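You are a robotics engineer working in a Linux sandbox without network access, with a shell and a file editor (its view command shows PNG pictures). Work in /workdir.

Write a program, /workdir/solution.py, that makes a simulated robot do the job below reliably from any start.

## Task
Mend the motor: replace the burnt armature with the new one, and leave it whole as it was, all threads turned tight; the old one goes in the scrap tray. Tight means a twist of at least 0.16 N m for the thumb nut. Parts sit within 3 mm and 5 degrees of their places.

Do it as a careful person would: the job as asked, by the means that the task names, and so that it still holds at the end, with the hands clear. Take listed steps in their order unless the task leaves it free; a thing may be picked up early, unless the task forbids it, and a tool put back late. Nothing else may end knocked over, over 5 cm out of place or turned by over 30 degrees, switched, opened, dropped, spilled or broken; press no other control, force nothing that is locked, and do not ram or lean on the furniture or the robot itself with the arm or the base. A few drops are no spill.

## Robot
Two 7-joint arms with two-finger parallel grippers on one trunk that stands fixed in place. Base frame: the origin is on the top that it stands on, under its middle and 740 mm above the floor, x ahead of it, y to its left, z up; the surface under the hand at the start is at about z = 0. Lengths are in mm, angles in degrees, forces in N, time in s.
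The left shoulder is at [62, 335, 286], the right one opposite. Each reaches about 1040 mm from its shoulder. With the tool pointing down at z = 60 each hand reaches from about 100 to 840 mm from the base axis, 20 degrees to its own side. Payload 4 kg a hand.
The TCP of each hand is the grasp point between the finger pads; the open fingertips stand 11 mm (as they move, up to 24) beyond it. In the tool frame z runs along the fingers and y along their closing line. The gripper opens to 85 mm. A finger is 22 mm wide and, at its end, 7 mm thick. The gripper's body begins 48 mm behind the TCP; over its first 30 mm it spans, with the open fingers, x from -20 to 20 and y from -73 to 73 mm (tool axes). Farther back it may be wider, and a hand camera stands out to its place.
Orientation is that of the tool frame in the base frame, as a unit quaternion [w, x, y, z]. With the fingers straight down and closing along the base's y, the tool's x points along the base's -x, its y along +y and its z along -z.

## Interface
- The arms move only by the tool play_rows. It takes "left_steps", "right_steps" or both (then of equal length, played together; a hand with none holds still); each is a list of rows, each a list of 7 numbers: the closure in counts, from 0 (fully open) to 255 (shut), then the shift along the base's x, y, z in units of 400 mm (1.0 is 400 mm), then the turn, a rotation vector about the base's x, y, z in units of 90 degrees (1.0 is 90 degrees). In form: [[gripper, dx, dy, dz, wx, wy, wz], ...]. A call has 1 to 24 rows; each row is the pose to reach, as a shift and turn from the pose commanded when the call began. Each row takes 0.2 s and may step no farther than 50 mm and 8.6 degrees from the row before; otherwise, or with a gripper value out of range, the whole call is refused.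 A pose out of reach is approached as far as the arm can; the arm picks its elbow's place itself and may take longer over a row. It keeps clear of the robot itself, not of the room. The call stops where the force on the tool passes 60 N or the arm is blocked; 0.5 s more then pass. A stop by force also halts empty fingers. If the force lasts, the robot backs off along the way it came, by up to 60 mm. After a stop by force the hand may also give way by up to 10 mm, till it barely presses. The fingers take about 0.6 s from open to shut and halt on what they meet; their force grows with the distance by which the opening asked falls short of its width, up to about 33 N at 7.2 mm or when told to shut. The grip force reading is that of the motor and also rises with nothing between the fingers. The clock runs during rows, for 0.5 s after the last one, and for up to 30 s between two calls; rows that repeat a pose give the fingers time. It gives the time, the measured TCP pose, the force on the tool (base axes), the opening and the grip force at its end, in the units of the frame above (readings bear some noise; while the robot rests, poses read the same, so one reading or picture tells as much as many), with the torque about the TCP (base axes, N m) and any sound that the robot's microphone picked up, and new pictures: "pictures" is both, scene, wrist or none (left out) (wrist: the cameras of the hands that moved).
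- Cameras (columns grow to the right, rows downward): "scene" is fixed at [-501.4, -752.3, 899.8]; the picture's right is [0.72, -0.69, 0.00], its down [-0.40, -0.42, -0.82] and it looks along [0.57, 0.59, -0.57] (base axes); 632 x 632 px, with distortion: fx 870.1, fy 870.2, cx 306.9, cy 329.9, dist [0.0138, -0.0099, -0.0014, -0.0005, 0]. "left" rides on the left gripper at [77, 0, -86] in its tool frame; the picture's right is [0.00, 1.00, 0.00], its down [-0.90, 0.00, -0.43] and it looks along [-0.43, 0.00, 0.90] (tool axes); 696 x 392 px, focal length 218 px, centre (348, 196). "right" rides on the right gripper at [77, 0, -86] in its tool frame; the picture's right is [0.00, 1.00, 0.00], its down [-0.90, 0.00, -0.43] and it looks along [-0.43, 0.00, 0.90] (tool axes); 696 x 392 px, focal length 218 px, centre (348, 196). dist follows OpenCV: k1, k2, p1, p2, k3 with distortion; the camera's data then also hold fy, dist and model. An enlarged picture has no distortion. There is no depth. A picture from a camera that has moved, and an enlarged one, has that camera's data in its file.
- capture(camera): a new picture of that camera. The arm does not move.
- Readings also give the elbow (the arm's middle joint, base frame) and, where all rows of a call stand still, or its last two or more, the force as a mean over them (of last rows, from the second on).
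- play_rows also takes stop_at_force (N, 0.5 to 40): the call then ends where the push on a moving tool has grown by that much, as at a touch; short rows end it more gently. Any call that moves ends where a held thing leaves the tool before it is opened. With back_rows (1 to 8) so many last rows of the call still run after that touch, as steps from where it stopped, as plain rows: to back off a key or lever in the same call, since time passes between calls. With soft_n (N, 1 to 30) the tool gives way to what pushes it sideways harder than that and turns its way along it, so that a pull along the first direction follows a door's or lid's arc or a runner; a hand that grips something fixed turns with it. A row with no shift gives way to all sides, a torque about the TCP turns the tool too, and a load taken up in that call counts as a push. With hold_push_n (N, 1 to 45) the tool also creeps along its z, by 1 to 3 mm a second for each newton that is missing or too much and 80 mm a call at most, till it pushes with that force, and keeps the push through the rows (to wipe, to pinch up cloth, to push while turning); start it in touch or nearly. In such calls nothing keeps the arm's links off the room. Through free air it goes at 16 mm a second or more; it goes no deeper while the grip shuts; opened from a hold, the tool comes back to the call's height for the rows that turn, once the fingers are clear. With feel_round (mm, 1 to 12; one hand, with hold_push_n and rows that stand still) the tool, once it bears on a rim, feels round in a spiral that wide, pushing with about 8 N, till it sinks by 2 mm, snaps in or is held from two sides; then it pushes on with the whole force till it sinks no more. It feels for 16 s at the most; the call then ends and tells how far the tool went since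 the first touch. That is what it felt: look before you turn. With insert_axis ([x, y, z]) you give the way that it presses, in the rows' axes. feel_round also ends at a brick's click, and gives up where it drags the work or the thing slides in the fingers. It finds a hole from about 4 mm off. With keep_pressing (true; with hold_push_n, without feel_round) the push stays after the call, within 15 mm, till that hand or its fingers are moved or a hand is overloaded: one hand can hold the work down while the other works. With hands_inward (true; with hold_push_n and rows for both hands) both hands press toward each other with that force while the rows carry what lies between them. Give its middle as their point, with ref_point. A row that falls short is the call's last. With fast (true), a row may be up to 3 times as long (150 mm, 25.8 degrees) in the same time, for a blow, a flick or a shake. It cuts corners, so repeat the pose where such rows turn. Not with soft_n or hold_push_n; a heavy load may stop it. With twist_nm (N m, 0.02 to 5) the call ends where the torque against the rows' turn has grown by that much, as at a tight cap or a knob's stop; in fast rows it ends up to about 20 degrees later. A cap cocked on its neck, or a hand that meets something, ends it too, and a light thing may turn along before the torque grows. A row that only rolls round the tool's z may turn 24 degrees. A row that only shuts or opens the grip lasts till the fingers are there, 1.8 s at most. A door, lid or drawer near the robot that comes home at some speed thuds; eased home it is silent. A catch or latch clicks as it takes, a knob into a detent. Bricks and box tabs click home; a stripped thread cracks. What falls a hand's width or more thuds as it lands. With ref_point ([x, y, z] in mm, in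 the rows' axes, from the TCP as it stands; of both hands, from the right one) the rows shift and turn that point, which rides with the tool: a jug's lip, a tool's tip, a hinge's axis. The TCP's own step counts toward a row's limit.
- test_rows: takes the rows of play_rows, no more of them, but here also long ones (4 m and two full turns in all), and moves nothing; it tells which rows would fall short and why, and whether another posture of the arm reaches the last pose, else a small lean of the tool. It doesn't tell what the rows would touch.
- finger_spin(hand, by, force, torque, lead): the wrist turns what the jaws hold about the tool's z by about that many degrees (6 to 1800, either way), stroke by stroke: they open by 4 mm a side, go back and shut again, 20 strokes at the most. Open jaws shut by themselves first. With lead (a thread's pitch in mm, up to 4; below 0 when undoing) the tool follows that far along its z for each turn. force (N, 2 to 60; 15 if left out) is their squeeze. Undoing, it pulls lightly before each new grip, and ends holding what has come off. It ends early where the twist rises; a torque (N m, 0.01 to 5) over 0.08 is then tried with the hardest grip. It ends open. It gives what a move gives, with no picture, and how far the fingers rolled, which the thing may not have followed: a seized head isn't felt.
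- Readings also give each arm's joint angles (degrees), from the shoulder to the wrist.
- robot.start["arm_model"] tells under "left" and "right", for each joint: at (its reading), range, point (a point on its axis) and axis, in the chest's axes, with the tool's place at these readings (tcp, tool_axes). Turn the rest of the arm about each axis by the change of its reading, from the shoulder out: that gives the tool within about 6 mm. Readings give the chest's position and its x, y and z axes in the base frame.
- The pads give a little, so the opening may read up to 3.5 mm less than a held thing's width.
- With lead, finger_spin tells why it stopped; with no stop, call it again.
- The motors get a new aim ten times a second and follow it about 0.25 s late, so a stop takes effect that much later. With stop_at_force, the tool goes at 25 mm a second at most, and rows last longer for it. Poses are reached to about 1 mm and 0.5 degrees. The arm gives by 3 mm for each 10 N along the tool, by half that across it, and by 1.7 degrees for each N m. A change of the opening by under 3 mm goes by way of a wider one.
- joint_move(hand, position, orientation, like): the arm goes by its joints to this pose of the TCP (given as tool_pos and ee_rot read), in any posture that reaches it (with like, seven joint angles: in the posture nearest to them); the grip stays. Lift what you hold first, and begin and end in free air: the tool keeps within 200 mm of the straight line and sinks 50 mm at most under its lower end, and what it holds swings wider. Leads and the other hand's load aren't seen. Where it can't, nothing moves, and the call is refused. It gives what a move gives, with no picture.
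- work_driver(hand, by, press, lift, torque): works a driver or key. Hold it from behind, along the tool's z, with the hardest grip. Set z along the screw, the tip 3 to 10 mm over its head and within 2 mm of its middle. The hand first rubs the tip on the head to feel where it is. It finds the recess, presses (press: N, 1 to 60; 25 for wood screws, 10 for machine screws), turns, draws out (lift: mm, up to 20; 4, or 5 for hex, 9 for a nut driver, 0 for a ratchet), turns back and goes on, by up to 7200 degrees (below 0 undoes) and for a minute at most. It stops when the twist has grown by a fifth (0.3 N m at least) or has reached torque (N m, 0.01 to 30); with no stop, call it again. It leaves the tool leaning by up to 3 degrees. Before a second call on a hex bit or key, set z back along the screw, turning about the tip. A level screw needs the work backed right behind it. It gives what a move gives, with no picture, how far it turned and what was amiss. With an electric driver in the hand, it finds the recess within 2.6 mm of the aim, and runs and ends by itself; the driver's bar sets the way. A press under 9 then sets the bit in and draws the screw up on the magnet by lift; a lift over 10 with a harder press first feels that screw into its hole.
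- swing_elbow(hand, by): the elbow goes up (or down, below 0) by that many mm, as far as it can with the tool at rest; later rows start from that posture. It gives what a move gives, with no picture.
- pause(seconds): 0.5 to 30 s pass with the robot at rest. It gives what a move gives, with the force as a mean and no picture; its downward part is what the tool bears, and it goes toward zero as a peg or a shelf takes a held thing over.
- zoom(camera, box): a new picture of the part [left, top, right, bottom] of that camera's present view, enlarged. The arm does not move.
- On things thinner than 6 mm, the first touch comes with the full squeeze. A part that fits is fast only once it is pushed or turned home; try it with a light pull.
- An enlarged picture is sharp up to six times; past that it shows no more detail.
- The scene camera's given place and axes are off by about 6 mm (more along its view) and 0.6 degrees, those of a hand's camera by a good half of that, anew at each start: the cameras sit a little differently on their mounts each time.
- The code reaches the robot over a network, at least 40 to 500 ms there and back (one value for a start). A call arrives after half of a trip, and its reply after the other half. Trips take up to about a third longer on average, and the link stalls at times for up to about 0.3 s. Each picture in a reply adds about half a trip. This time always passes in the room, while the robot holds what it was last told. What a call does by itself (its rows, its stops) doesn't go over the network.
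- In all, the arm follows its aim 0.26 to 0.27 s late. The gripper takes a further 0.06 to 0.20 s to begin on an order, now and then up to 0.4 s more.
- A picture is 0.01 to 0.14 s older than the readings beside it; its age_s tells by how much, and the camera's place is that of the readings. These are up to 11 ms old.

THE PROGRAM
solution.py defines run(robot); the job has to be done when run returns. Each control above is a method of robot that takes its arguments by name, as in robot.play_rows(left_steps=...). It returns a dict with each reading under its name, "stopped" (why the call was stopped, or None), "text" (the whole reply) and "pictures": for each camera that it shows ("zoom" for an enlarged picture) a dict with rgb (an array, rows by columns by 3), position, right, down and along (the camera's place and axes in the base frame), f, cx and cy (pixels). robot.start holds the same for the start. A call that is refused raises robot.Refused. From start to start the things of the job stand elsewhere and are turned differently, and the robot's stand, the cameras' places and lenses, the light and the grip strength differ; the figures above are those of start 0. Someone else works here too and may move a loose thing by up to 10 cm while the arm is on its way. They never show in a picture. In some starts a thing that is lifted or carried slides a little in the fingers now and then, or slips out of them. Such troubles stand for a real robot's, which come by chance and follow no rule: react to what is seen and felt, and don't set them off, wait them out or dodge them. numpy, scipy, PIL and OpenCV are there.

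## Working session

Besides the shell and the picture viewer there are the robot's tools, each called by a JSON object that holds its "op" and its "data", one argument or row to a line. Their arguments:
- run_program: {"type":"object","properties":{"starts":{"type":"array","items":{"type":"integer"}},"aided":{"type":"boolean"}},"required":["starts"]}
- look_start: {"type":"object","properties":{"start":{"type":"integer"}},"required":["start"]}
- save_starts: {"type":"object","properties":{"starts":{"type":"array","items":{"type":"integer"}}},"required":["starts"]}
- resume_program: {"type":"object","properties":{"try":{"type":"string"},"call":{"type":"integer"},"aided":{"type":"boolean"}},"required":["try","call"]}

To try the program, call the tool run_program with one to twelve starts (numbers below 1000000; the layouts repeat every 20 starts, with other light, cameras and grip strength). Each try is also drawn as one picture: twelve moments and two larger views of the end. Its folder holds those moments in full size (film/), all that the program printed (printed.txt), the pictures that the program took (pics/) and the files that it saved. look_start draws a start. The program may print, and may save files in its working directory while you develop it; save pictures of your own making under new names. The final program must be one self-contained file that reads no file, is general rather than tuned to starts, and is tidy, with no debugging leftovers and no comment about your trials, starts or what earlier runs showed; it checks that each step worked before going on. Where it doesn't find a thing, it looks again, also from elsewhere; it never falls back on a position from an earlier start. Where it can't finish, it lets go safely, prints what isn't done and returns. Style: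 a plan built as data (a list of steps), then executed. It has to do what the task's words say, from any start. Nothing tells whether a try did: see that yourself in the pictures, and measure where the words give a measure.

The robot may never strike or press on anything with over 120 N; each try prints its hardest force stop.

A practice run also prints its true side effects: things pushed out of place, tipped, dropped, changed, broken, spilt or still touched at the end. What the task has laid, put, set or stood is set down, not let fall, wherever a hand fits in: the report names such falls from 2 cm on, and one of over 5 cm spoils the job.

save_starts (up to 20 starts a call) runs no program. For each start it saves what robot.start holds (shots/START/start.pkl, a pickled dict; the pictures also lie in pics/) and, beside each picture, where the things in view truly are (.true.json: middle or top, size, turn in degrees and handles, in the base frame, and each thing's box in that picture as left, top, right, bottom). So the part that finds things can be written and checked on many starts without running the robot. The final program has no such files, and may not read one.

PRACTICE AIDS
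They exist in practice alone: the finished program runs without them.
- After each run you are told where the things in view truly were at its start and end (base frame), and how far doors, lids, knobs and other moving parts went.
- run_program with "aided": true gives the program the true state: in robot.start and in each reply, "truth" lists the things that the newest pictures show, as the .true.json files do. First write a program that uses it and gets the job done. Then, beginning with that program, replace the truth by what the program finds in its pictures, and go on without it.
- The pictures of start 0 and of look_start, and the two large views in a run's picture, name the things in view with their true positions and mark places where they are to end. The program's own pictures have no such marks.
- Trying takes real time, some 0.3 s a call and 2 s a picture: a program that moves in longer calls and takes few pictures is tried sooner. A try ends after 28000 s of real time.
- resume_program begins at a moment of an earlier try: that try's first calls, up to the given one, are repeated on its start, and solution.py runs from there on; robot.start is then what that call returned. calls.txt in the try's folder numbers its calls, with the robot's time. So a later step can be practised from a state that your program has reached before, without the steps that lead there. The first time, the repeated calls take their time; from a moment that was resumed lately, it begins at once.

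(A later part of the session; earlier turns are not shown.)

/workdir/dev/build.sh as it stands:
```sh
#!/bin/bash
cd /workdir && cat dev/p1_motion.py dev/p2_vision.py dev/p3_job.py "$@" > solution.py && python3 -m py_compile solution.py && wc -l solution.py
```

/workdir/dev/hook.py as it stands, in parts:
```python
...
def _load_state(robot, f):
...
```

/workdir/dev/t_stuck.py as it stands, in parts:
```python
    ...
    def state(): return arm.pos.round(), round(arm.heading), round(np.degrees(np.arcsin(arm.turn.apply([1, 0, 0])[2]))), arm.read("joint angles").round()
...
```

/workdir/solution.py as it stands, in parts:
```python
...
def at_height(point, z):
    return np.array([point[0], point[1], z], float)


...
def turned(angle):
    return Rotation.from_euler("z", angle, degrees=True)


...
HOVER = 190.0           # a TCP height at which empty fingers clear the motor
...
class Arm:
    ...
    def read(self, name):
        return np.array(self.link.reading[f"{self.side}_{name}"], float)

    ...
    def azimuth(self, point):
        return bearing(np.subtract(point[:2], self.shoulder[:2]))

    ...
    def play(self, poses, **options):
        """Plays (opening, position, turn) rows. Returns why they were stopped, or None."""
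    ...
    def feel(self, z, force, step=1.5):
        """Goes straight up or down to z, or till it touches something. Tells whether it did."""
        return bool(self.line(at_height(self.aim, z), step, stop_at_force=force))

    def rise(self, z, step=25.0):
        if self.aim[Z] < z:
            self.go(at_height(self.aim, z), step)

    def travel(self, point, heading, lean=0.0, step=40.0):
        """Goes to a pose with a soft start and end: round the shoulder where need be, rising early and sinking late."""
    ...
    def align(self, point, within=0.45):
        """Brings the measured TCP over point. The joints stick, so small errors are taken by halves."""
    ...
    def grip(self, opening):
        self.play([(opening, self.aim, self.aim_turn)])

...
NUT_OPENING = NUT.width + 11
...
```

{"op": "run_program", "data": {
  "starts": [152,153,154,155,156,157,158,159,164,180,181,165]
}}

```text
start 152: the program ran to its end; ended at 944 s after 350 calls; force stops 0; side effects: none; picture: runs/069_start152/film.png
truly, at the start (base frame, mm): new armature middle [265.0, -119.0, 59.0], turned -79.0 degrees; end bracket middle [200.0, -60.0, 129.0], turned -90.0 degrees; thumb nut middle [200.0, -24.0, 139.0], turned -90.0 degrees; thumb nut middle [200.0, -96.0, 139.0], turned -90.0 degrees; burnt armature middle [200.0, -60.0, 75.0], turned -90.0 degrees; scrap tray top [177.0, 126.0, 4.0], turned -108.0 degrees; drill motor middle [350.0, 305.0, 53.0], turned 90.0 degrees; planet carrier middle [270.0, 265.0, 28.0], turned 140.0 degrees; motor leaflet middle [562.0, -132.0, 133.0], turned -95.0 degrees; wooden parts board middle [270.0, 305.0, 28.0], turned -90.0 degrees; thrust washer middle [270.0, 345.0, 27.0], turned 90.0 degrees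; scrap tray middle [177.0, 126.0, 14.0], turned -108.0 degrees; planet carrier middle [190.0, 265.0, 28.0], turned 115.0 degrees; output spindle middle [190.0, 345.0, 43.0], turned 90.0 degrees; wooden armature block middle [210.0, -215.0, 14.0], turned -90.0 degrees; gearbox leaflet middle [549.0, 480.0, 133.0], turned -90.0 degrees
truly, at the end (base frame, mm): new armature middle [200.0, -60.0, 75.0], turned 11.0 degrees; end bracket middle [200.0, -59.0, 129.0], turned -90.0 degrees; thumb nut middle [200.0, -24.0, 139.0], turned -3.0 degrees; thumb nut middle [200.0, -96.0, 139.0], turned 136.0 degrees; burnt armature middle [183.0, 116.0, 21.0], turned 71.0 degrees; scrap tray top [177.0, 126.0, 4.0], turned -108.0 degrees; gearbox leaflet middle [549.0, 480.0, 133.0], turned -90.0 degrees; drill motor middle [350.0, 305.0, 53.0], turned 90.0 degrees; thrust washer middle [270.0, 345.0, 27.0], turned 90.0 degrees; motor leaflet middle [562.0, -132.0, 133.0], turned -95.0 degrees; planet carrier middle [270.0, 265.0, 28.0], turned 140.0 degrees; wooden parts board middle [270.0, 305.0, 28.0], turned -90.0 degrees; ring gear middle [335.0, 605.0, 22.0], turned 90.0 degrees; output spindle middle [190.0, 345.0, 43.0], turned 90.0 degrees
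The motor is mended.

start 153: the program ran to its end; ended at 829 s after 342 calls; force stops 0; side effects: none; picture: runs/069_start153/film.png
truly, at the start (base frame, mm): new armature middle [131.0, -37.0, 59.0], turned 41.0 degrees; end bracket middle [200.0, -60.0, 129.0], turned -90.0 degrees; thumb nut middle [200.0, -24.0, 139.0], turned -90.0 degrees; thumb nut middle [200.0, -96.0, 139.0], turned -90.0 degrees; burnt armature middle [200.0, -60.0, 75.0], turned -90.0 degrees; scrap tray top [280.0, 86.0, 4.0], turned -97.0 degrees; motor leaflet middle [565.0, 25.0, 133.0], turned -92.0 degrees; wooden armature block middle [210.0, -215.0, 14.0], turned -90.0 degrees; scrap tray middle [280.0, 86.0, 14.0], turned -97.0 degrees; drill motor middle [350.0, 305.0, 53.0], turned 90.0 degrees; planet carrier middle [270.0, 265.0, 28.0], turned 140.0 degrees
truly, at the end (base frame, mm): new armature middle [200.0, -60.0, 75.0], turned 131.0 degrees; end bracket middle [200.0, -60.0, 129.0], turned -90.0 degrees; thumb nut middle [200.0, -24.0, 139.0], turned 1.0 degrees; thumb nut middle [200.0, -96.0, 139.0], turned 84.0 degrees; burnt armature middle [275.0, 89.0, 21.0], turned -96.0 degrees; scrap tray top [280.0, 86.0, 4.0], turned -97.0 degrees; gearbox leaflet middle [549.0, 480.0, 133.0], turned -90.0 degrees; drill motor middle [350.0, 305.0, 53.0], turned 90.0 degrees; thrust washer middle [270.0, 345.0, 27.0], turned 90.0 degrees; planet carrier middle [270.0, 265.0, 28.0], turned 140.0 degrees; wooden parts board middle [270.0, 305.0, 28.0], turned -90.0 degrees; ring gear middle [335.0, 605.0, 22.0], turned 90.0 degrees; output spindle middle [190.0, 345.0, 43.0], turned 90.0 degrees
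The motor is mended.

start 154: the program ran to its end; ended at 865 s after 342 calls; force stops 0; side effects: none; picture: runs/069_start154/film.png
truly, at the start (base frame, mm): new armature middle [294.0, 8.0, 59.0], turned -31.0 degrees; end bracket middle [200.0, -10.0, 129.0], turned -90.0 degrees; thumb nut middle [200.0, 26.0, 139.0], turned -90.0 degrees; thumb nut middle [200.0, -46.0, 139.0], turned -90.0 degrees; burnt armature middle [200.0, -10.0, 75.0], turned -90.0 degrees; scrap tray top [199.0, 126.0, 4.0], turned -73.0 degrees; motor leaflet middle [501.0, -73.0, 133.0], turned -72.0 degrees; drill motor middle [350.0, 355.0, 53.0], turned 90.0 degrees; planet carrier middle [270.0, 315.0, 28.0], turned 140.0 degrees; wooden armature block middle [210.0, -165.0, 14.0], turned -90.0 degrees; wooden parts board middle [270.0, 355.0, 28.0], turned -90.0 degrees; scrap tray middle [199.0, 126.0, 14.0], turned -73.0 degrees; thrust washer middle [270.0, 395.0, 27.0], turned 90.0 degrees; output spindle middle [190.0, 395.0, 43.0], turned 90.0 degrees; gearbox leaflet middle [548.0, 530.0, 133.0], turned -90.0 degrees
truly, at the end (base frame, mm): new armature middle [200.0, -10.0, 75.0], turned 29.0 degrees; end bracket middle [200.0, -11.0, 129.0], turned -90.0 degrees; thumb nut middle [200.0, 26.0, 139.0], turned -4.0 degrees; thumb nut middle [200.0, -46.0, 139.0], turned 132.0 degrees; burnt armature middle [209.0, 122.0, 21.0], turned 106.0 degrees; scrap tray top [199.0, 126.0, 4.0], turned -73.0 degrees; gearbox leaflet middle [548.0, 530.0, 133.0], turned -90.0 degrees; drill motor middle [350.0, 355.0, 53.0], turned 90.0 degrees; thrust washer middle [270.0, 395.0, 27.0], turned 90.0 degrees; planet carrier middle [270.0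, 315.0, 28.0], turned 140.0 degrees; wooden parts board middle [270.0, 355.0, 28.0], turned -90.0 degrees; output spindle middle [190.0, 395.0, 43.0], turned 90.0 degrees; motor leaflet middle [501.0, -73.0, 133.0], turned -72.0 degrees
The motor is mended.

start 155: the program ran to its end; ended at 923 s after 386 calls; force stops 0; side effects: none; picture: runs/069_start155/film.png
truly, at the start (base frame, mm): new armature middle [307.0, -123.0, 59.0], turned -29.0 degrees; end bracket middle [200.0, 40.0, 129.0], turned -90.0 degrees; thumb nut middle [200.0, 76.0, 139.0], turned -90.0 degrees; thumb nut middle [200.0, 4.0, 139.0], turned -90.0 degrees; burnt armature middle [200.0, 40.0, 75.0], turned -90.0 degrees; scrap tray top [349.0, 30.0, 4.0], turned -168.0 degrees; motor leaflet middle [554.0, -64.0, 133.0], turned -92.0 degrees; drill motor middle [350.0, 405.0, 53.0], turned 90.0 degrees; gearbox leaflet middle [548.0, 580.0, 133.0], turned -90.0 degrees; planet carrier middle [270.0, 365.0, 28.0], turned 140.0 degrees; scrap tray middle [349.0, 30.0, 14.0], turned -168.0 degrees; wooden armature block middle [210.0, -115.0, 14.0], turned -90.0 degrees; thrust washer middle [270.0, 445.0, 27.0], turned 90.0 degrees; wooden parts board middle [270.0, 405.0, 28.0], turned -90.0 degrees; planet carrier middle [190.0, 365.0, 28.0], turned 115.0 degrees; output spindle middle [190.0, 445.0, 43.0], turned 90.0 degrees
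truly, at the end (base frame, mm): new armature middle [200.0, 40.0, 75.0], turned 15.0 degrees; end bracket middle [200.0, 40.0, 129.0], turned -90.0 degrees; thumb nut middle [200.0, 76.0, 139.0], turned -1.0 degrees; thumb nut middle [200.0, 4.0, 139.0], turned -32.0 degrees; burnt armature middle [363.0, 25.0, 21.0], turned -179.0 degrees; scrap tray top [349.0, 30.0, 4.0], turned -168.0 degrees; drill motor middle [350.0, 405.0, 53.0], turned 90.0 degrees; gearbox leaflet middle [548.0, 580.0, 133.0], turned -90.0 degrees; planet carrier middle [270.0, 365.0, 28.0], turned 140.0 degrees; thrust washer middle [270.0, 445.0, 27.0], turned 90.0 degrees; wooden parts board middle [270.0, 405.0, 28.0], turned -90.0 degrees; output spindle middle [190.0, 445.0, 43.0], turned 90.0 degrees; planet carrier middle [190.0, 365.0, 28.0], turned 115.0 degrees
lay the first nut aside: what the right hand held has slipped out
The motor is mended.

start 156: the program ran to its end; ended at 902 s after 354 calls; force stops 0; side effects: none; picture: runs/069_start156/film.png
truly, at the start (base frame, mm): new armature middle [102.0, -130.0, 59.0], turned 29.0 degrees; end bracket middle [200.0, -60.0, 129.0], turned -90.0 degrees; thumb nut middle [200.0, -24.0, 139.0], turned -90.0 degrees; thumb nut middle [200.0, -96.0, 139.0], turned -90.0 degrees; burnt armature middle [200.0, -60.0, 75.0], turned -90.0 degrees; scrap tray top [151.0, 119.0, 4.0], turned -113.0 degrees; motor leaflet middle [537.0, -111.0, 133.0], turned -79.0 degrees; wooden armature block middle [210.0, -215.0, 14.0], turned -90.0 degrees; drill motor middle [350.0, 305.0, 53.0], turned 90.0 degrees; planet carrier middle [270.0, 265.0, 28.0], turned 140.0 degrees; scrap tray middle [151.0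, 119.0, 14.0], turned -113.0 degrees; planet carrier middle [190.0, 265.0, 28.0], turned 115.0 degrees
truly, at the end (base frame, mm): new armature middle [200.0, -60.0, 75.0], turned 29.0 degrees; end bracket middle [200.0, -60.0, 129.0], turned 90.0 degrees; thumb nut middle [200.0, -24.0, 139.0], turned 7.0 degrees; thumb nut middle [200.0, -96.0, 139.0], turned 131.0 degrees; burnt armature middle [159.0, 113.0, 21.0], turned 68.0 degrees; scrap tray top [151.0, 119.0, 4.0], turned -113.0 degrees; gearbox leaflet middle [549.0, 480.0, 133.0], turned -90.0 degrees; drill motor middle [350.0, 305.0, 53.0], turned 90.0 degrees; thrust washer middle [270.0, 345.0, 27.0], turned 90.0 degrees; motor leaflet middle [539.0, -111.0, 133.0], turned -80.0 degrees; planet carrier middle [270.0, 265.0, 28.0], turned 140.0 degrees; wooden parts board middle [270.0, 305.0, 28.0], turned -90.0 degrees; ring gear middle [335.0, 605.0, 22.0], turned 90.0 degrees; output spindle middle [190.0, 345.0, 43.0], turned 90.0 degrees
lay the end bracket aside: what the right hand held has slipped out
The motor is mended.

start 157: the program ran to its end; ended at 870 s after 363 calls; force stops 0; side effects: none; picture: runs/069_start157/film.png
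truly, at the start (base frame, mm): new armature middle [121.0, -12.0, 59.0], turned 2.0 degrees; end bracket middle [200.0, 40.0, 129.0], turned -90.0 degrees; thumb nut middle [200.0, 76.0, 139.0], turned -90.0 degrees; thumb nut middle [200.0, 4.0, 139.0], turned -90.0 degrees; burnt armature middle [200.0, 40.0, 75.0], turned -90.0 degrees; scrap tray top [189.0, 229.0, 4.0], turned -95.0 degrees; motor leaflet middle [507.0, 70.0, 133.0], turned -74.0 degrees; drill motor middle [350.0, 405.0, 53.0], turned 90.0 degrees; gearbox leaflet middle [549.0, 580.0, 133.0], turned -90.0 degrees; wooden armature block middle [210.0, -115.0, 14.0], turned -90.0 degrees; planet carrier middle [270.0, 365.0, 28.0], turned 140.0 degrees; thrust washer middle [270.0, 445.0, 27.0], turned 90.0 degrees; wooden parts board middle [270.0, 405.0, 28.0], turned -90.0 degrees; output spindle middle [190.0, 445.0, 43.0], turned 90.0 degrees; planet carrier middle [190.0, 365.0, 28.0], turned 115.0 degrees
truly, at the end (base frame, mm): new armature middle [200.0, 40.0, 75.0], turned 77.0 degrees; end bracket middle [199.0, 40.0, 129.0], turned -90.0 degrees; thumb nut middle [200.0, 76.0, 139.0], turned 1.0 degrees; thumb nut middle [200.0, 4.0, 139.0], turned -8.0 degrees; burnt armature middle [198.0, 224.0, 21.0], turned 82.0 degrees; scrap tray top [189.0, 229.0, 4.0], turned -95.0 degrees; drill motor middle [350.0, 405.0, 53.0], turned 90.0 degrees; gearbox leaflet middle [549.0, 580.0, 133.0], turned -90.0 degrees; planet carrier middle [270.0, 365.0, 28.0], turned 140.0 degrees; thrust washer middle [270.0, 445.0, 27.0], turned 90.0 degrees; wooden parts board middle [270.0, 405.0, 28.0], turned -90.0 degrees; output spindle middle [190.0, 445.0, 43.0], turned 90.0 degrees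; planet carrier middle [190.0, 365.0, 28.0], turned 115.0 degrees; motor leaflet middle [507.0, 70.0, 133.0], turned -74.0 degrees
The motor is mended.

start 158: the program ran to its end; ended at 990 s after 342 calls; force stops 0; side effects: none; picture: runs/069_start158/film.png
truly, at the start (base frame, mm): new armature middle [291.0, -125.0, 59.0], turned -44.0 degrees; end bracket middle [200.0, -60.0, 129.0], turned -90.0 degrees; thumb nut middle [200.0, -24.0, 139.0], turned -90.0 degrees; thumb nut middle [200.0, -96.0, 139.0], turned -90.0 degrees; burnt armature middle [200.0, -60.0, 75.0], turned -90.0 degrees; scrap tray top [208.0, 78.0, 4.0], turned -86.0 degrees; motor leaflet middle [469.0, -36.0, 133.0], turned -86.0 degrees; drill motor middle [350.0, 305.0, 53.0], turned 90.0 degrees; scrap tray middle [208.0, 78.0, 14.0], turned -86.0 degrees; planet carrier middle [270.0, 265.0, 28.0], turned 140.0 degrees; planet carrier middle [190.0, 265.0, 28.0], turned 115.0 degrees
truly, at the end (base frame, mm): new armature middle [200.0, -60.0, 75.0], turned 16.0 degrees; end bracket middle [200.0, -60.0, 129.0], turned -90.0 degrees; thumb nut middle [200.0, -24.0, 139.0], turned -7.0 degrees; thumb nut middle [200.0, -96.0, 139.0], turned 132.0 degrees; burnt armature middle [220.0, 81.0, 21.0], turned -86.0 degrees; scrap tray top [208.0, 78.0, 4.0], turned -86.0 degrees; gearbox leaflet middle [549.0, 480.0, 133.0], turned -90.0 degrees; drill motor middle [350.0, 305.0, 53.0], turned 90.0 degrees; thrust washer middle [270.0, 345.0, 27.0], turned 90.0 degrees; planet carrier middle [270.0, 265.0, 28.0], turned 140.0 degrees; wooden parts board middle [270.0, 305.0, 28.0], turned -90.0 degrees; ring gear middle [335.0, 605.0, 22.0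], turned 90.0 degrees; output spindle middle [190.0, 345.0, 43.0], turned 90.0 degrees
The motor is mended.

start 159: the program ran to its end; ended at 953 s after 354 calls; force stops 0; side effects: none; picture: runs/069_start159/film.png
truly, at the start (base frame, mm): new armature middle [141.0, -110.0, 59.0], turned -23.0 degrees; end bracket middle [200.0, 40.0, 129.0], turned -90.0 degrees; thumb nut middle [200.0, 76.0, 139.0], turned -90.0 degrees; thumb nut middle [200.0, 4.0, 139.0], turned -90.0 degrees; burnt armature middle [200.0, 40.0, 75.0], turned -90.0 degrees; scrap tray top [317.0, 101.0, 4.0], turned 162.0 degrees; motor leaflet middle [525.0, 76.0, 133.0], turned -95.0 degrees; drill motor middle [350.0, 405.0, 53.0], turned 90.0 degrees; scrap tray middle [317.0, 101.0, 14.0], turned 162.0 degrees; wooden armature block middle [210.0, -115.0, 14.0], turned -90.0 degrees; planet carrier middle [270.0, 365.0, 28.0], turned 140.0 degrees
truly, at the end (base frame, mm): new armature middle [200.0, 40.0, 75.0], turned -8.0 degrees; end bracket middle [200.0, 40.0, 129.0], turned -90.0 degrees; thumb nut middle [200.0, 76.0, 139.0], turned 1.0 degrees; thumb nut middle [200.0, 4.0, 139.0], turned 7.0 degrees; burnt armature middle [322.0, 92.0, 21.0], turned 177.0 degrees; scrap tray top [317.0, 101.0, 4.0], turned 162.0 degrees; drill motor middle [350.0, 405.0, 53.0], turned 90.0 degrees; gearbox leaflet middle [549.0, 580.0, 133.0], turned -90.0 degrees; planet carrier middle [270.0, 365.0, 28.0], turned 140.0 degrees; thrust washer middle [270.0, 445.0, 27.0], turned 90.0 degrees; wooden parts board middle [270.0, 405.0, 28.0], turned -90.0 degrees; output spindle middle [190.0, 445.0, 43.0], turned 90.0 degrees; motor leaflet middle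 [525.0, 76.0, 133.0], turned -95.0 degrees; planet carrier middle [190.0, 365.0, 28.0], turned 115.0 degrees
The motor is mended.

start 164: the program ran to its end; ended at 1688 s after 751 calls; force stops 0; side effects: none; picture: runs/069_start164/film.png
truly, at the start (base frame, mm): new armature middle [110.0, -174.0, 59.0], turned -144.0 degrees; end bracket middle [200.0, 40.0, 129.0], turned -90.0 degrees; thumb nut middle [200.0, 76.0, 139.0], turned -90.0 degrees; thumb nut middle [200.0, 4.0, 139.0], turned -90.0 degrees; burnt armature middle [200.0, 40.0, 75.0], turned -90.0 degrees; scrap tray top [289.0, 182.0, 4.0], turned -53.0 degrees; drill motor middle [350.0, 405.0, 53.0], turned 90.0 degrees; motor leaflet middle [545.0, 77.0, 133.0], turned -97.0 degrees; planet carrier middle [270.0, 365.0, 28.0], turned 140.0 degrees; scrap tray middle [289.0, 182.0, 14.0], turned -53.0 degrees; gearbox leaflet middle [548.0, 580.0, 133.0], turned -90.0 degrees; thrust washer middle [270.0, 445.0, 27.0], turned 90.0 degrees; wooden parts board middle [270.0, 405.0, 28.0], turned -90.0 degrees; planet carrier middle [190.0, 365.0, 28.0], turned 115.0 degrees; output spindle middle [190.0, 445.0, 43.0], turned 90.0 degrees
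truly, at the end (base frame, mm): new armature middle [200.0, 40.0, 75.0], turned -137.0 degrees; end bracket middle [200.0, 41.0, 129.0], turned -90.0 degrees; thumb nut middle [200.0, 76.0, 139.0], turned -2.0 degrees; thumb nut middle [200.0, 4.0, 139.0], turned 1.0 degrees; burnt armature middle [297.0, 208.0, 21.0], turned 133.0 degrees; scrap tray top [299.0, 217.0, 4.0], turned -58.0 degrees; drill motor middle [350.0, 405.0, 53.0], turned 90.0 degrees; gearbox leaflet middle [548.0, 580.0, 133.0], turned -90.0 degrees; planet carrier middle [270.0, 365.0, 28.0], turned 140.0 degrees; thrust washer middle [270.0, 445.0, 27.0], turned 90.0 degrees; wooden parts board middle [270.0, 405.0, 28.0], turned -90.0 degrees; output spindle middle [190.0, 445.0, 43.0], turned 90.0 degrees; motor leaflet middle [559.0, 88.0, 133.0], turned -95.0 degrees; scrap tray middle [299.0, 217.0, 14.0], turned -58.0 degrees; planet carrier middle [190.0, 365.0, 28.0], turned 115.0 degrees
lay the end bracket aside: what the right hand held has slipped out
put the new armature in: what the left hand held has slipped out
put the new armature in: what the right hand held has slipped out
set the first nut on its stud: what the right hand held has slipped out
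set the first nut on its stud: the first nut has slipped out of the fingers
set the first nut on its stud: the first nut had to be pushed clear first
set the first nut on its stud: the first nut had to be pushed clear first
set the first nut on its stud: the first nut had to be pushed clear first
set the first nut on its stud: the first nut had to be pushed clear first
set the first nut on its stud: the first nut had to be pushed clear first
set the first nut on its stud: the first nut had to be pushed clear first
set the first nut on its stud: the right arm fell short of its aim
The motor is mended.

start 180: the program ran to its end; ended at 1292 s after 489 calls; force stops 0; side effects: none; picture: runs/069_start180/film.png
truly, at the start (base frame, mm): new armature middle [124.0, -171.0, 59.0], turned 141.0 degrees; end bracket middle [200.0, -60.0, 129.0], turned -90.0 degrees; thumb nut middle [200.0, -24.0, 139.0], turned -90.0 degrees; thumb nut middle [200.0, -96.0, 139.0], turned -90.0 degrees; burnt armature middle [200.0, -60.0, 75.0], turned -90.0 degrees; scrap tray top [188.0, 103.0, 4.0], turned 69.0 degrees; motor leaflet middle [511.0, -104.0, 133.0], turned -88.0 degrees; wooden armature block middle [210.0, -215.0, 14.0], turned -90.0 degrees; drill motor middle [350.0, 305.0, 53.0], turned 90.0 degrees
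truly, at the end (base frame, mm): new armature middle [200.0, -60.0, 75.0], turned 146.0 degrees; end bracket middle [200.0, -59.0, 129.0], turned -89.0 degrees; thumb nut middle [200.0, -24.0, 139.0], turned -5.0 degrees; thumb nut middle [200.0, -96.0, 139.0], turned 132.0 degrees; burnt armature middle [195.0, 97.0, 21.0], turned -110.0 degrees; scrap tray top [188.0, 103.0, 4.0], turned 69.0 degrees; gearbox leaflet middle [549.0, 480.0, 133.0], turned -90.0 degrees; drill motor middle [350.0, 305.0, 53.0], turned 90.0 degrees; thrust washer middle [270.0, 345.0, 27.0], turned 90.0 degrees; motor leaflet middle [511.0, -104.0, 133.0], turned -88.0 degrees; planet carrier middle [270.0, 265.0, 28.0], turned 140.0 degrees; wooden parts board middle [270.0, 305.0, 28.0], turned -90.0 degrees; ring gear middle [335.0, 605.0, 22.0], turned 90.0 degrees; output spindle middle [190.0, 345.0, 43.0], turned 90.0 degrees
lay the second nut aside: what the right hand held has slipped out
put the new armature in: what the left hand held has slipped out
set the second nut on its stud: the second nut had to be pushed clear first
set the second nut on its stud: the second nut had to be pushed clear first
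set the second nut on its stud: the second nut had to be pushed clear first
The motor is mended.

start 181: the program ran to its end; ended at 977 s after 357 calls; force stops 0; side effects: none; picture: runs/069_start181/film.png
truly, at the start (base frame, mm): new armature middle [227.0, -288.0, 59.0], turned -142.0 degrees; end bracket middle [200.0, -60.0, 129.0], turned -90.0 degrees; thumb nut middle [200.0, -24.0, 139.0], turned -90.0 degrees; thumb nut middle [200.0, -96.0, 139.0], turned -90.0 degrees; burnt armature middle [200.0, -60.0, 75.0], turned -90.0 degrees; scrap tray top [212.0, 68.0, 4.0], turned -77.0 degrees; motor leaflet middle [522.0, -180.0, 133.0], turned -87.0 degrees; wooden armature block middle [210.0, -215.0, 14.0], turned -90.0 degrees; drill motor middle [350.0, 305.0, 53.0], turned 90.0 degrees; scrap tray middle [212.0, 68.0, 14.0], turned -77.0 degrees; planet carrier middle [270.0, 265.0, 28.0], turned 140.0 degrees
truly, at the end (base frame, mm): new armature middle [200.0, -60.0, 75.0], turned -157.0 degrees; end bracket middle [200.0, -60.0, 129.0], turned -90.0 degrees; thumb nut middle [200.0, -24.0, 139.0], turned 4.0 degrees; thumb nut middle [200.0, -96.0, 139.0], turned -174.0 degrees; burnt armature middle [221.0, 73.0, 21.0], turned -77.0 degrees; scrap tray top [212.0, 68.0, 4.0], turned -77.0 degrees; gearbox leaflet middle [549.0, 480.0, 133.0], turned -90.0 degrees; drill motor middle [350.0, 305.0, 53.0], turned 90.0 degrees; motor leaflet middle [522.0, -180.0, 133.0], turned -87.0 degrees; thrust washer middle [270.0, 345.0, 27.0], turned 90.0 degrees; planet carrier middle [270.0, 265.0, 28.0], turned 140.0 degrees; wooden parts board middle [270.0, 305.0, 28.0], turned -90.0 degrees; output spindle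 middle [190.0, 345.0, 43.0], turned 90.0 degrees
The motor is mended.

start 165: the program ran to its end; ended at 1118 s after 429 calls; force stops 0; side effects: none; picture: runs/069_start165/film.png
truly, at the start (base frame, mm): new armature middle [191.0, -181.0, 59.0], turned -5.0 degrees; end bracket middle [200.0, 40.0, 129.0], turned -90.0 degrees; thumb nut middle [200.0, 76.0, 139.0], turned -90.0 degrees; thumb nut middle [200.0, 4.0, 139.0], turned -90.0 degrees; burnt armature middle [200.0, 40.0, 75.0], turned -90.0 degrees; scrap tray top [221.0, 236.0, 4.0], turned -77.0 degrees; drill motor middle [350.0, 405.0, 53.0], turned 90.0 degrees; motor leaflet middle [544.0, 97.0, 133.0], turned -96.0 degrees; planet carrier middle [270.0, 365.0, 28.0], turned 140.0 degrees; thrust washer middle [270.0, 445.0, 27.0], turned 90.0 degrees; wooden parts board middle [270.0, 405.0, 28.0], turned -90.0 degrees; gearbox leaflet middle [549.0, 580.0, 133.0], turned -90.0 degrees; scrap tray middle [221.0, 236.0, 14.0], turned -77.0 degrees; planet carrier middle [190.0, 365.0, 28.0], turned 115.0 degrees; output spindle middle [190.0, 445.0, 43.0], turned 90.0 degrees
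truly, at the end (base frame, mm): new armature middle [200.0, 40.0, 75.0], turned -19.0 degrees; end bracket middle [200.0, 40.0, 129.0], turned -90.0 degrees; thumb nut middle [200.0, 76.0, 139.0], turned -46.0 degrees; thumb nut middle [200.0, 4.0, 139.0], turned 10.0 degrees; burnt armature middle [230.0, 240.0, 21.0], turned -75.0 degrees; scrap tray top [221.0, 236.0, 4.0], turned -77.0 degrees; drill motor middle [350.0, 405.0, 53.0], turned 90.0 degrees; gearbox leaflet middle [549.0, 580.0, 133.0], turned -90.0 degrees; planet carrier middle [270.0, 365.0, 28.0], turned 140.0 degrees; thrust washer middle [270.0, 445.0, 27.0], turned 90.0 degrees; wooden parts board middle [270.0, 405.0, 28.0], turned -90.0 degrees; output spindle middle [190.0, 445.0, 43.0], turned 90.0 degrees; motor leaflet middle [544.0, 97.0, 133.0], turned -96.0 degrees; planet carrier middle [190.0, 365.0, 28.0], turned 115.0 degrees
put the end bracket on: the end bracket is not where it was
put the end bracket on: the end bracket had to be pushed clear first
put the end bracket on: the end bracket had to be pushed clear first
The motor is mended.
```

```bash
cd /workdir; cmp solution.py dev/sol_069.py && cmp solution.py runs/069_start165/solution.py && echo "solution.py is the tested file"; ls runs/069_start165/film; tail -12 runs/069_start165/calls.txt
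```

```text
solution.py is the tested file
00_0s.png
01_47s.png
02_71s.png
03_126s.png
04_188s.png
05_235s.png
06_338s.png
07_429s.png
08_612s.png
09_871s.png
10_969s.png
11_1118s.png
418 1102.3 s play_rows
419 1105.1 s play_rows
420 1105.8 s play_rows
421 1106.7 s play_rows
422 1107.5 s play_rows
423 1108.3 s play_rows
424 1109.8 s play_rows
425 1110.8 s play_rows
426 1110.8 s zoom
427 1112.7 s play_rows
428 1114.2 s play_rows
429 1118.0 s joint_move
```

View /workdir/runs/069_start164/film.png

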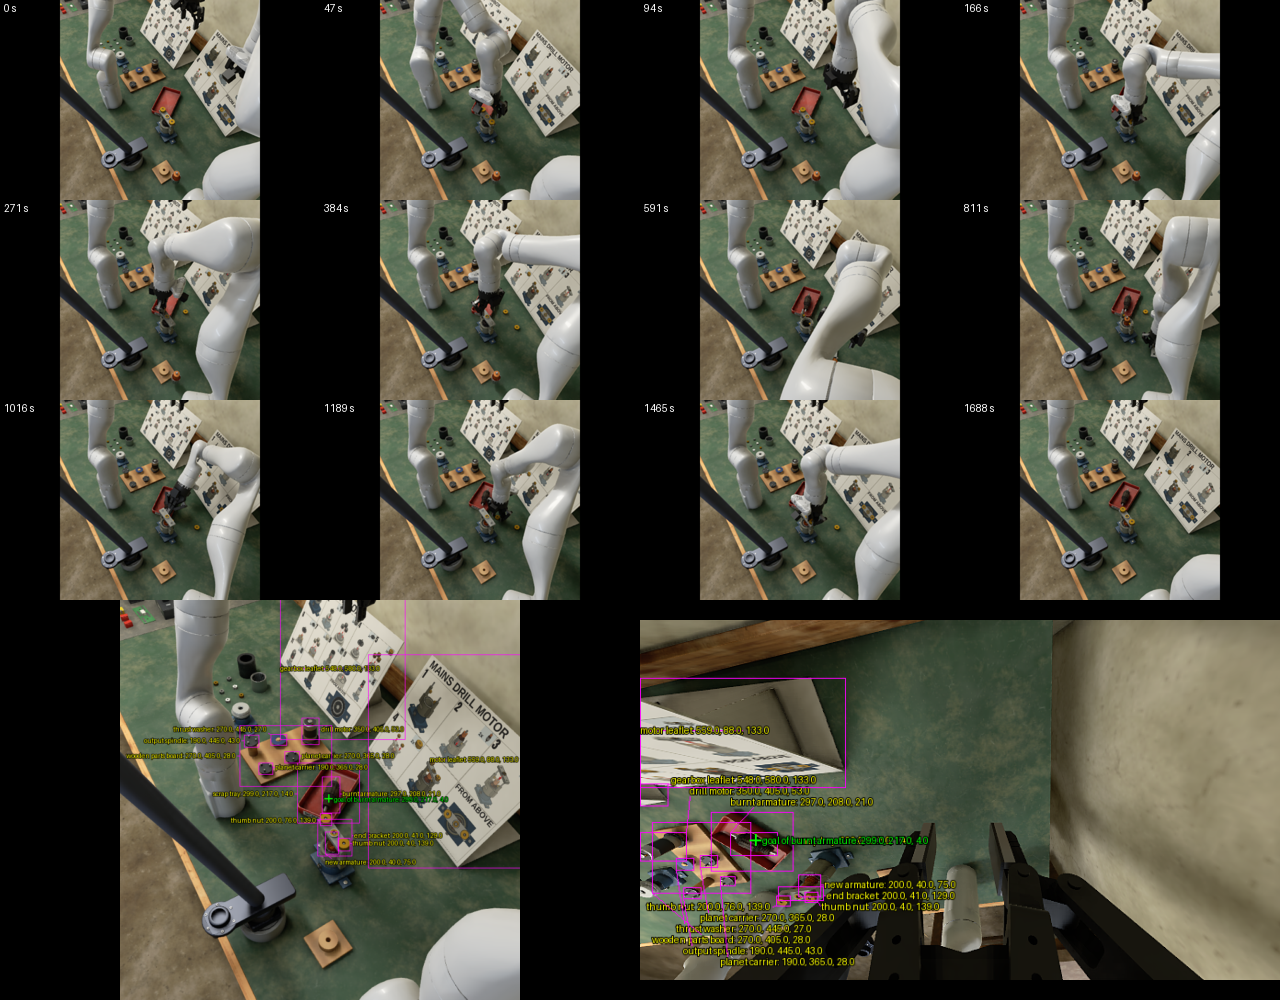

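View /workdir/runs/069_start180/film.png

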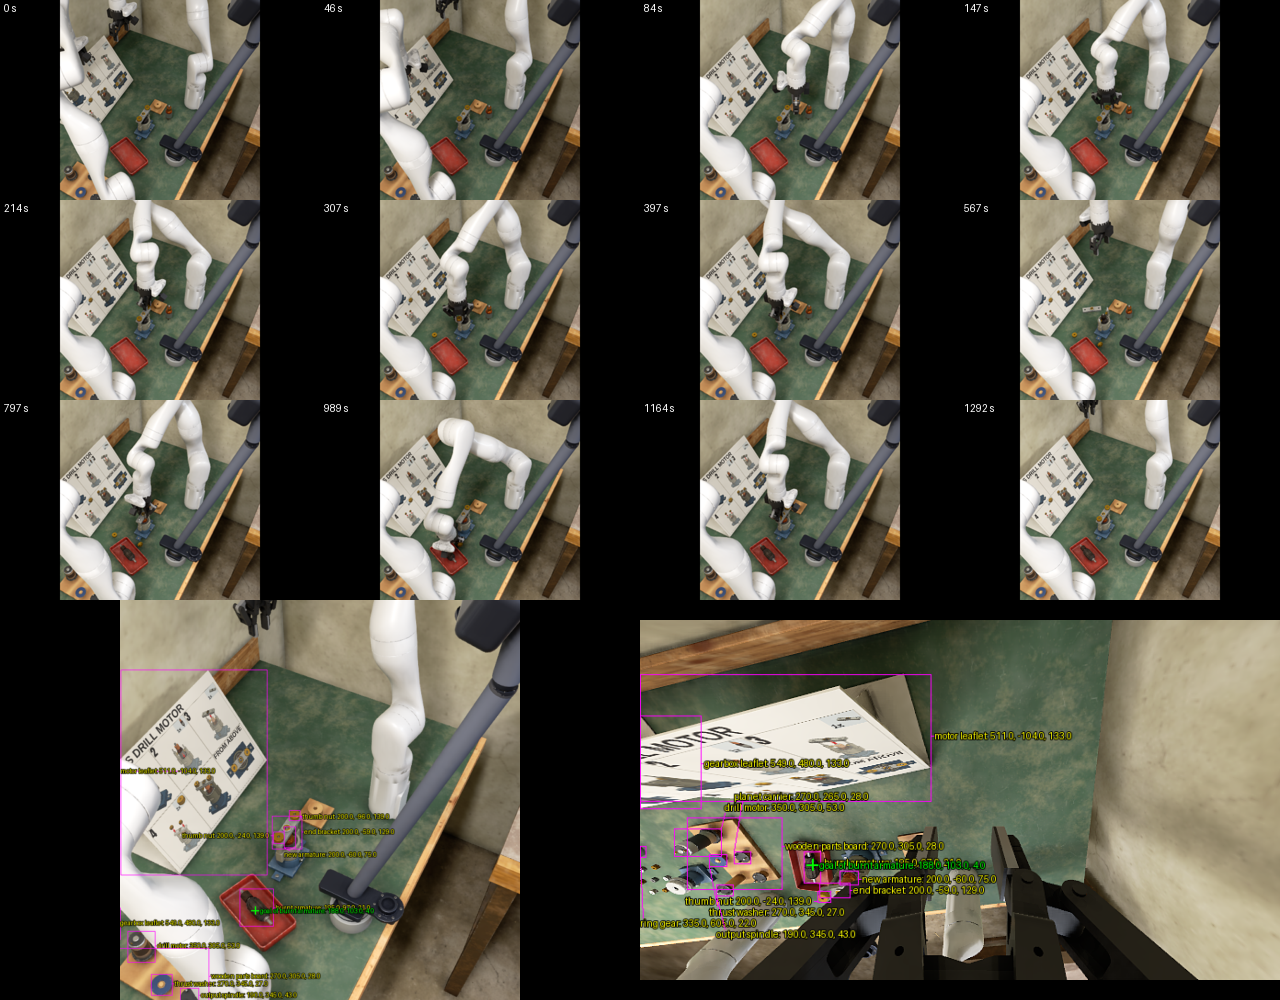

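View /workdir/runs/069_start165/film.png

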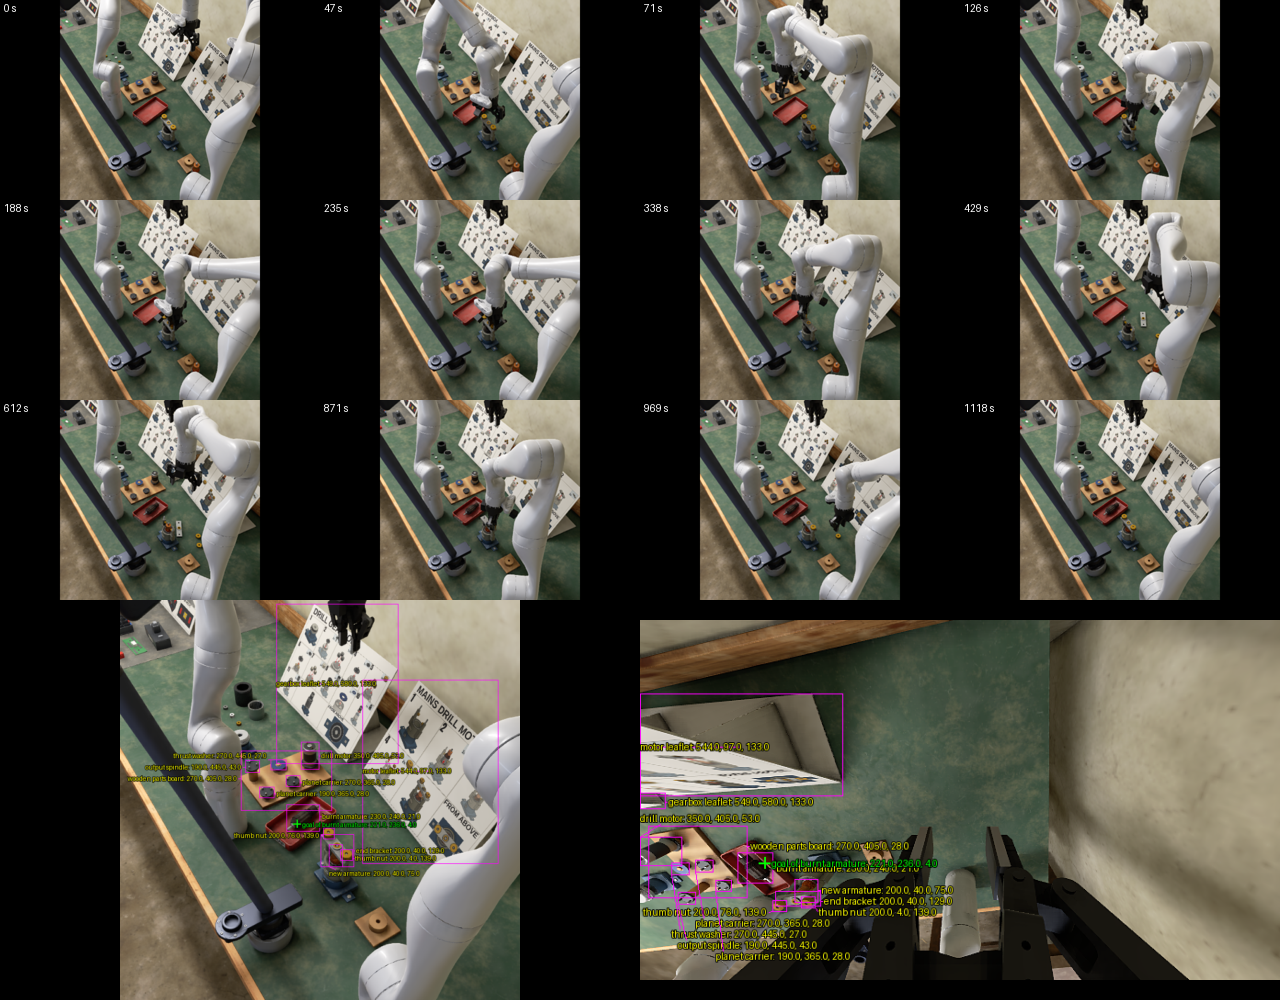

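```bash
cd /workdir && cat > dev/t_torque.py <<'EOF'

def run(robot):
    job = _load_state(robot, "/workdir/runs/062_start161/state.pkl"); arm = job.right
    for a in (job.left, job.right): a.aim, a.aim_turn, a.opening = a.pos, a.turn, a.gap
    for y in (76.0, 4.0):
        p = np.array([200.0, y, 0.0]); arm.opening = NUT_OPENING
        arm.travel(at_height(p, HOVER), arm.azimuth(p)); arm.align(p, 1.0)
        arm.feel(160.0, 6.0, 4.0); arm.align(p); arm.grip(0)
        t = []
        for _ in range(12):
            arm.play([(0, arm.aim, turned(2) * arm.aim_turn)]); t.append(round(float(arm.read("torque")[Z]), 2))
        print("nut at y", y, "gap", arm.gap, "undoing twist per 2 deg:", t)
        arm.grip(NUT_OPENING); arm.rise(HOVER)
EOF
dev/build.sh dev/hook.py dev/t_torque.py
```

```text
1587 solution.py
```

{"op": "resume_program", "data": {
  "try": "069_start165",
  "call": 429
}}

```text
start 165: the program ran to its end; ended at 1162 s after 42 calls; force stops 0; side effects: none; picture: runs/070_start165/film.png
truly, at the start (base frame, mm): new armature middle [191.0, -181.0, 59.0], turned -5.0 degrees; end bracket middle [200.0, 40.0, 129.0], turned -90.0 degrees; thumb nut middle [200.0, 76.0, 139.0], turned -90.0 degrees; thumb nut middle [200.0, 4.0, 139.0], turned -90.0 degrees; burnt armature middle [200.0, 40.0, 75.0], turned -90.0 degrees; scrap tray top [221.0, 236.0, 4.0], turned -77.0 degrees; drill motor middle [350.0, 405.0, 53.0], turned 90.0 degrees; motor leaflet middle [544.0, 97.0, 133.0], turned -96.0 degrees; planet carrier middle [270.0, 365.0, 28.0], turned 140.0 degrees; thrust washer middle [270.0, 445.0, 27.0], turned 90.0 degrees; wooden parts board middle [270.0, 405.0, 28.0], turned -90.0 degrees; gearbox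 leaflet middle [549.0, 580.0, 133.0], turned -90.0 degrees; scrap tray middle [221.0, 236.0, 14.0], turned -77.0 degrees; planet carrier middle [190.0, 365.0, 28.0], turned 115.0 degrees; output spindle middle [190.0, 445.0, 43.0], turned 90.0 degrees
truly, at the end (base frame, mm): new armature middle [200.0, 40.0, 75.0], turned -19.0 degrees; end bracket middle [200.0, 40.0, 129.0], turned -90.0 degrees; thumb nut middle [200.0, 76.0, 139.0], turned -42.0 degrees; thumb nut middle [200.0, 4.0, 139.0], turned 14.0 degrees; burnt armature middle [230.0, 240.0, 21.0], turned -75.0 degrees; scrap tray top [221.0, 236.0, 4.0], turned -77.0 degrees; wooden armature block middle [210.0, -115.0, 14.0], turned -90.0 degrees; scrap tray middle [221.0, 236.0, 14.0], turned -77.0 degrees; drill motor middle [350.0, 405.0, 53.0], turned 90.0 degrees; gearbox leaflet middle [549.0, 580.0, 133.0], turned -90.0 degrees; motor leaflet middle [544.0, 97.0, 133.0], turned -96.0 degrees; planet carrier middle [190.0, 365.0, 28.0], turned 115.0 degrees; planet carrier middle [270.0, 365.0, 28.0], turned 140.0 degrees; thrust washer middle [270.0, 445.0, 27.0], turned 90.0 degrees; wooden parts board middle [270.0, 405.0, 28.0], turned -90.0 degrees; output spindle middle [190.0, 445.0, 43.0], turned 90.0 degrees
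nut at y 76.0 gap 23.3 undoing twist per 2 deg: [-0.1, -0.15, -0.15, -0.19, -0.16, -0.07, -0.13, -0.04, -0.07, -0.18, -0.25, -0.2]
nut at y 4.0 gap 23.3 undoing twist per 2 deg: [-0.17, -0.21, -0.2, -0.14, -0.12, -0.06, -0.08, -0.08, -0.16, -0.18, -0.3, -0.21]
```

```bash
cd /workdir && cp dev/sol_069.py solution.py && cmp solution.py runs/069_start165/solution.py && echo "restored: solution.py is the tested file"
```

```text
restored: solution.py is the tested file
```

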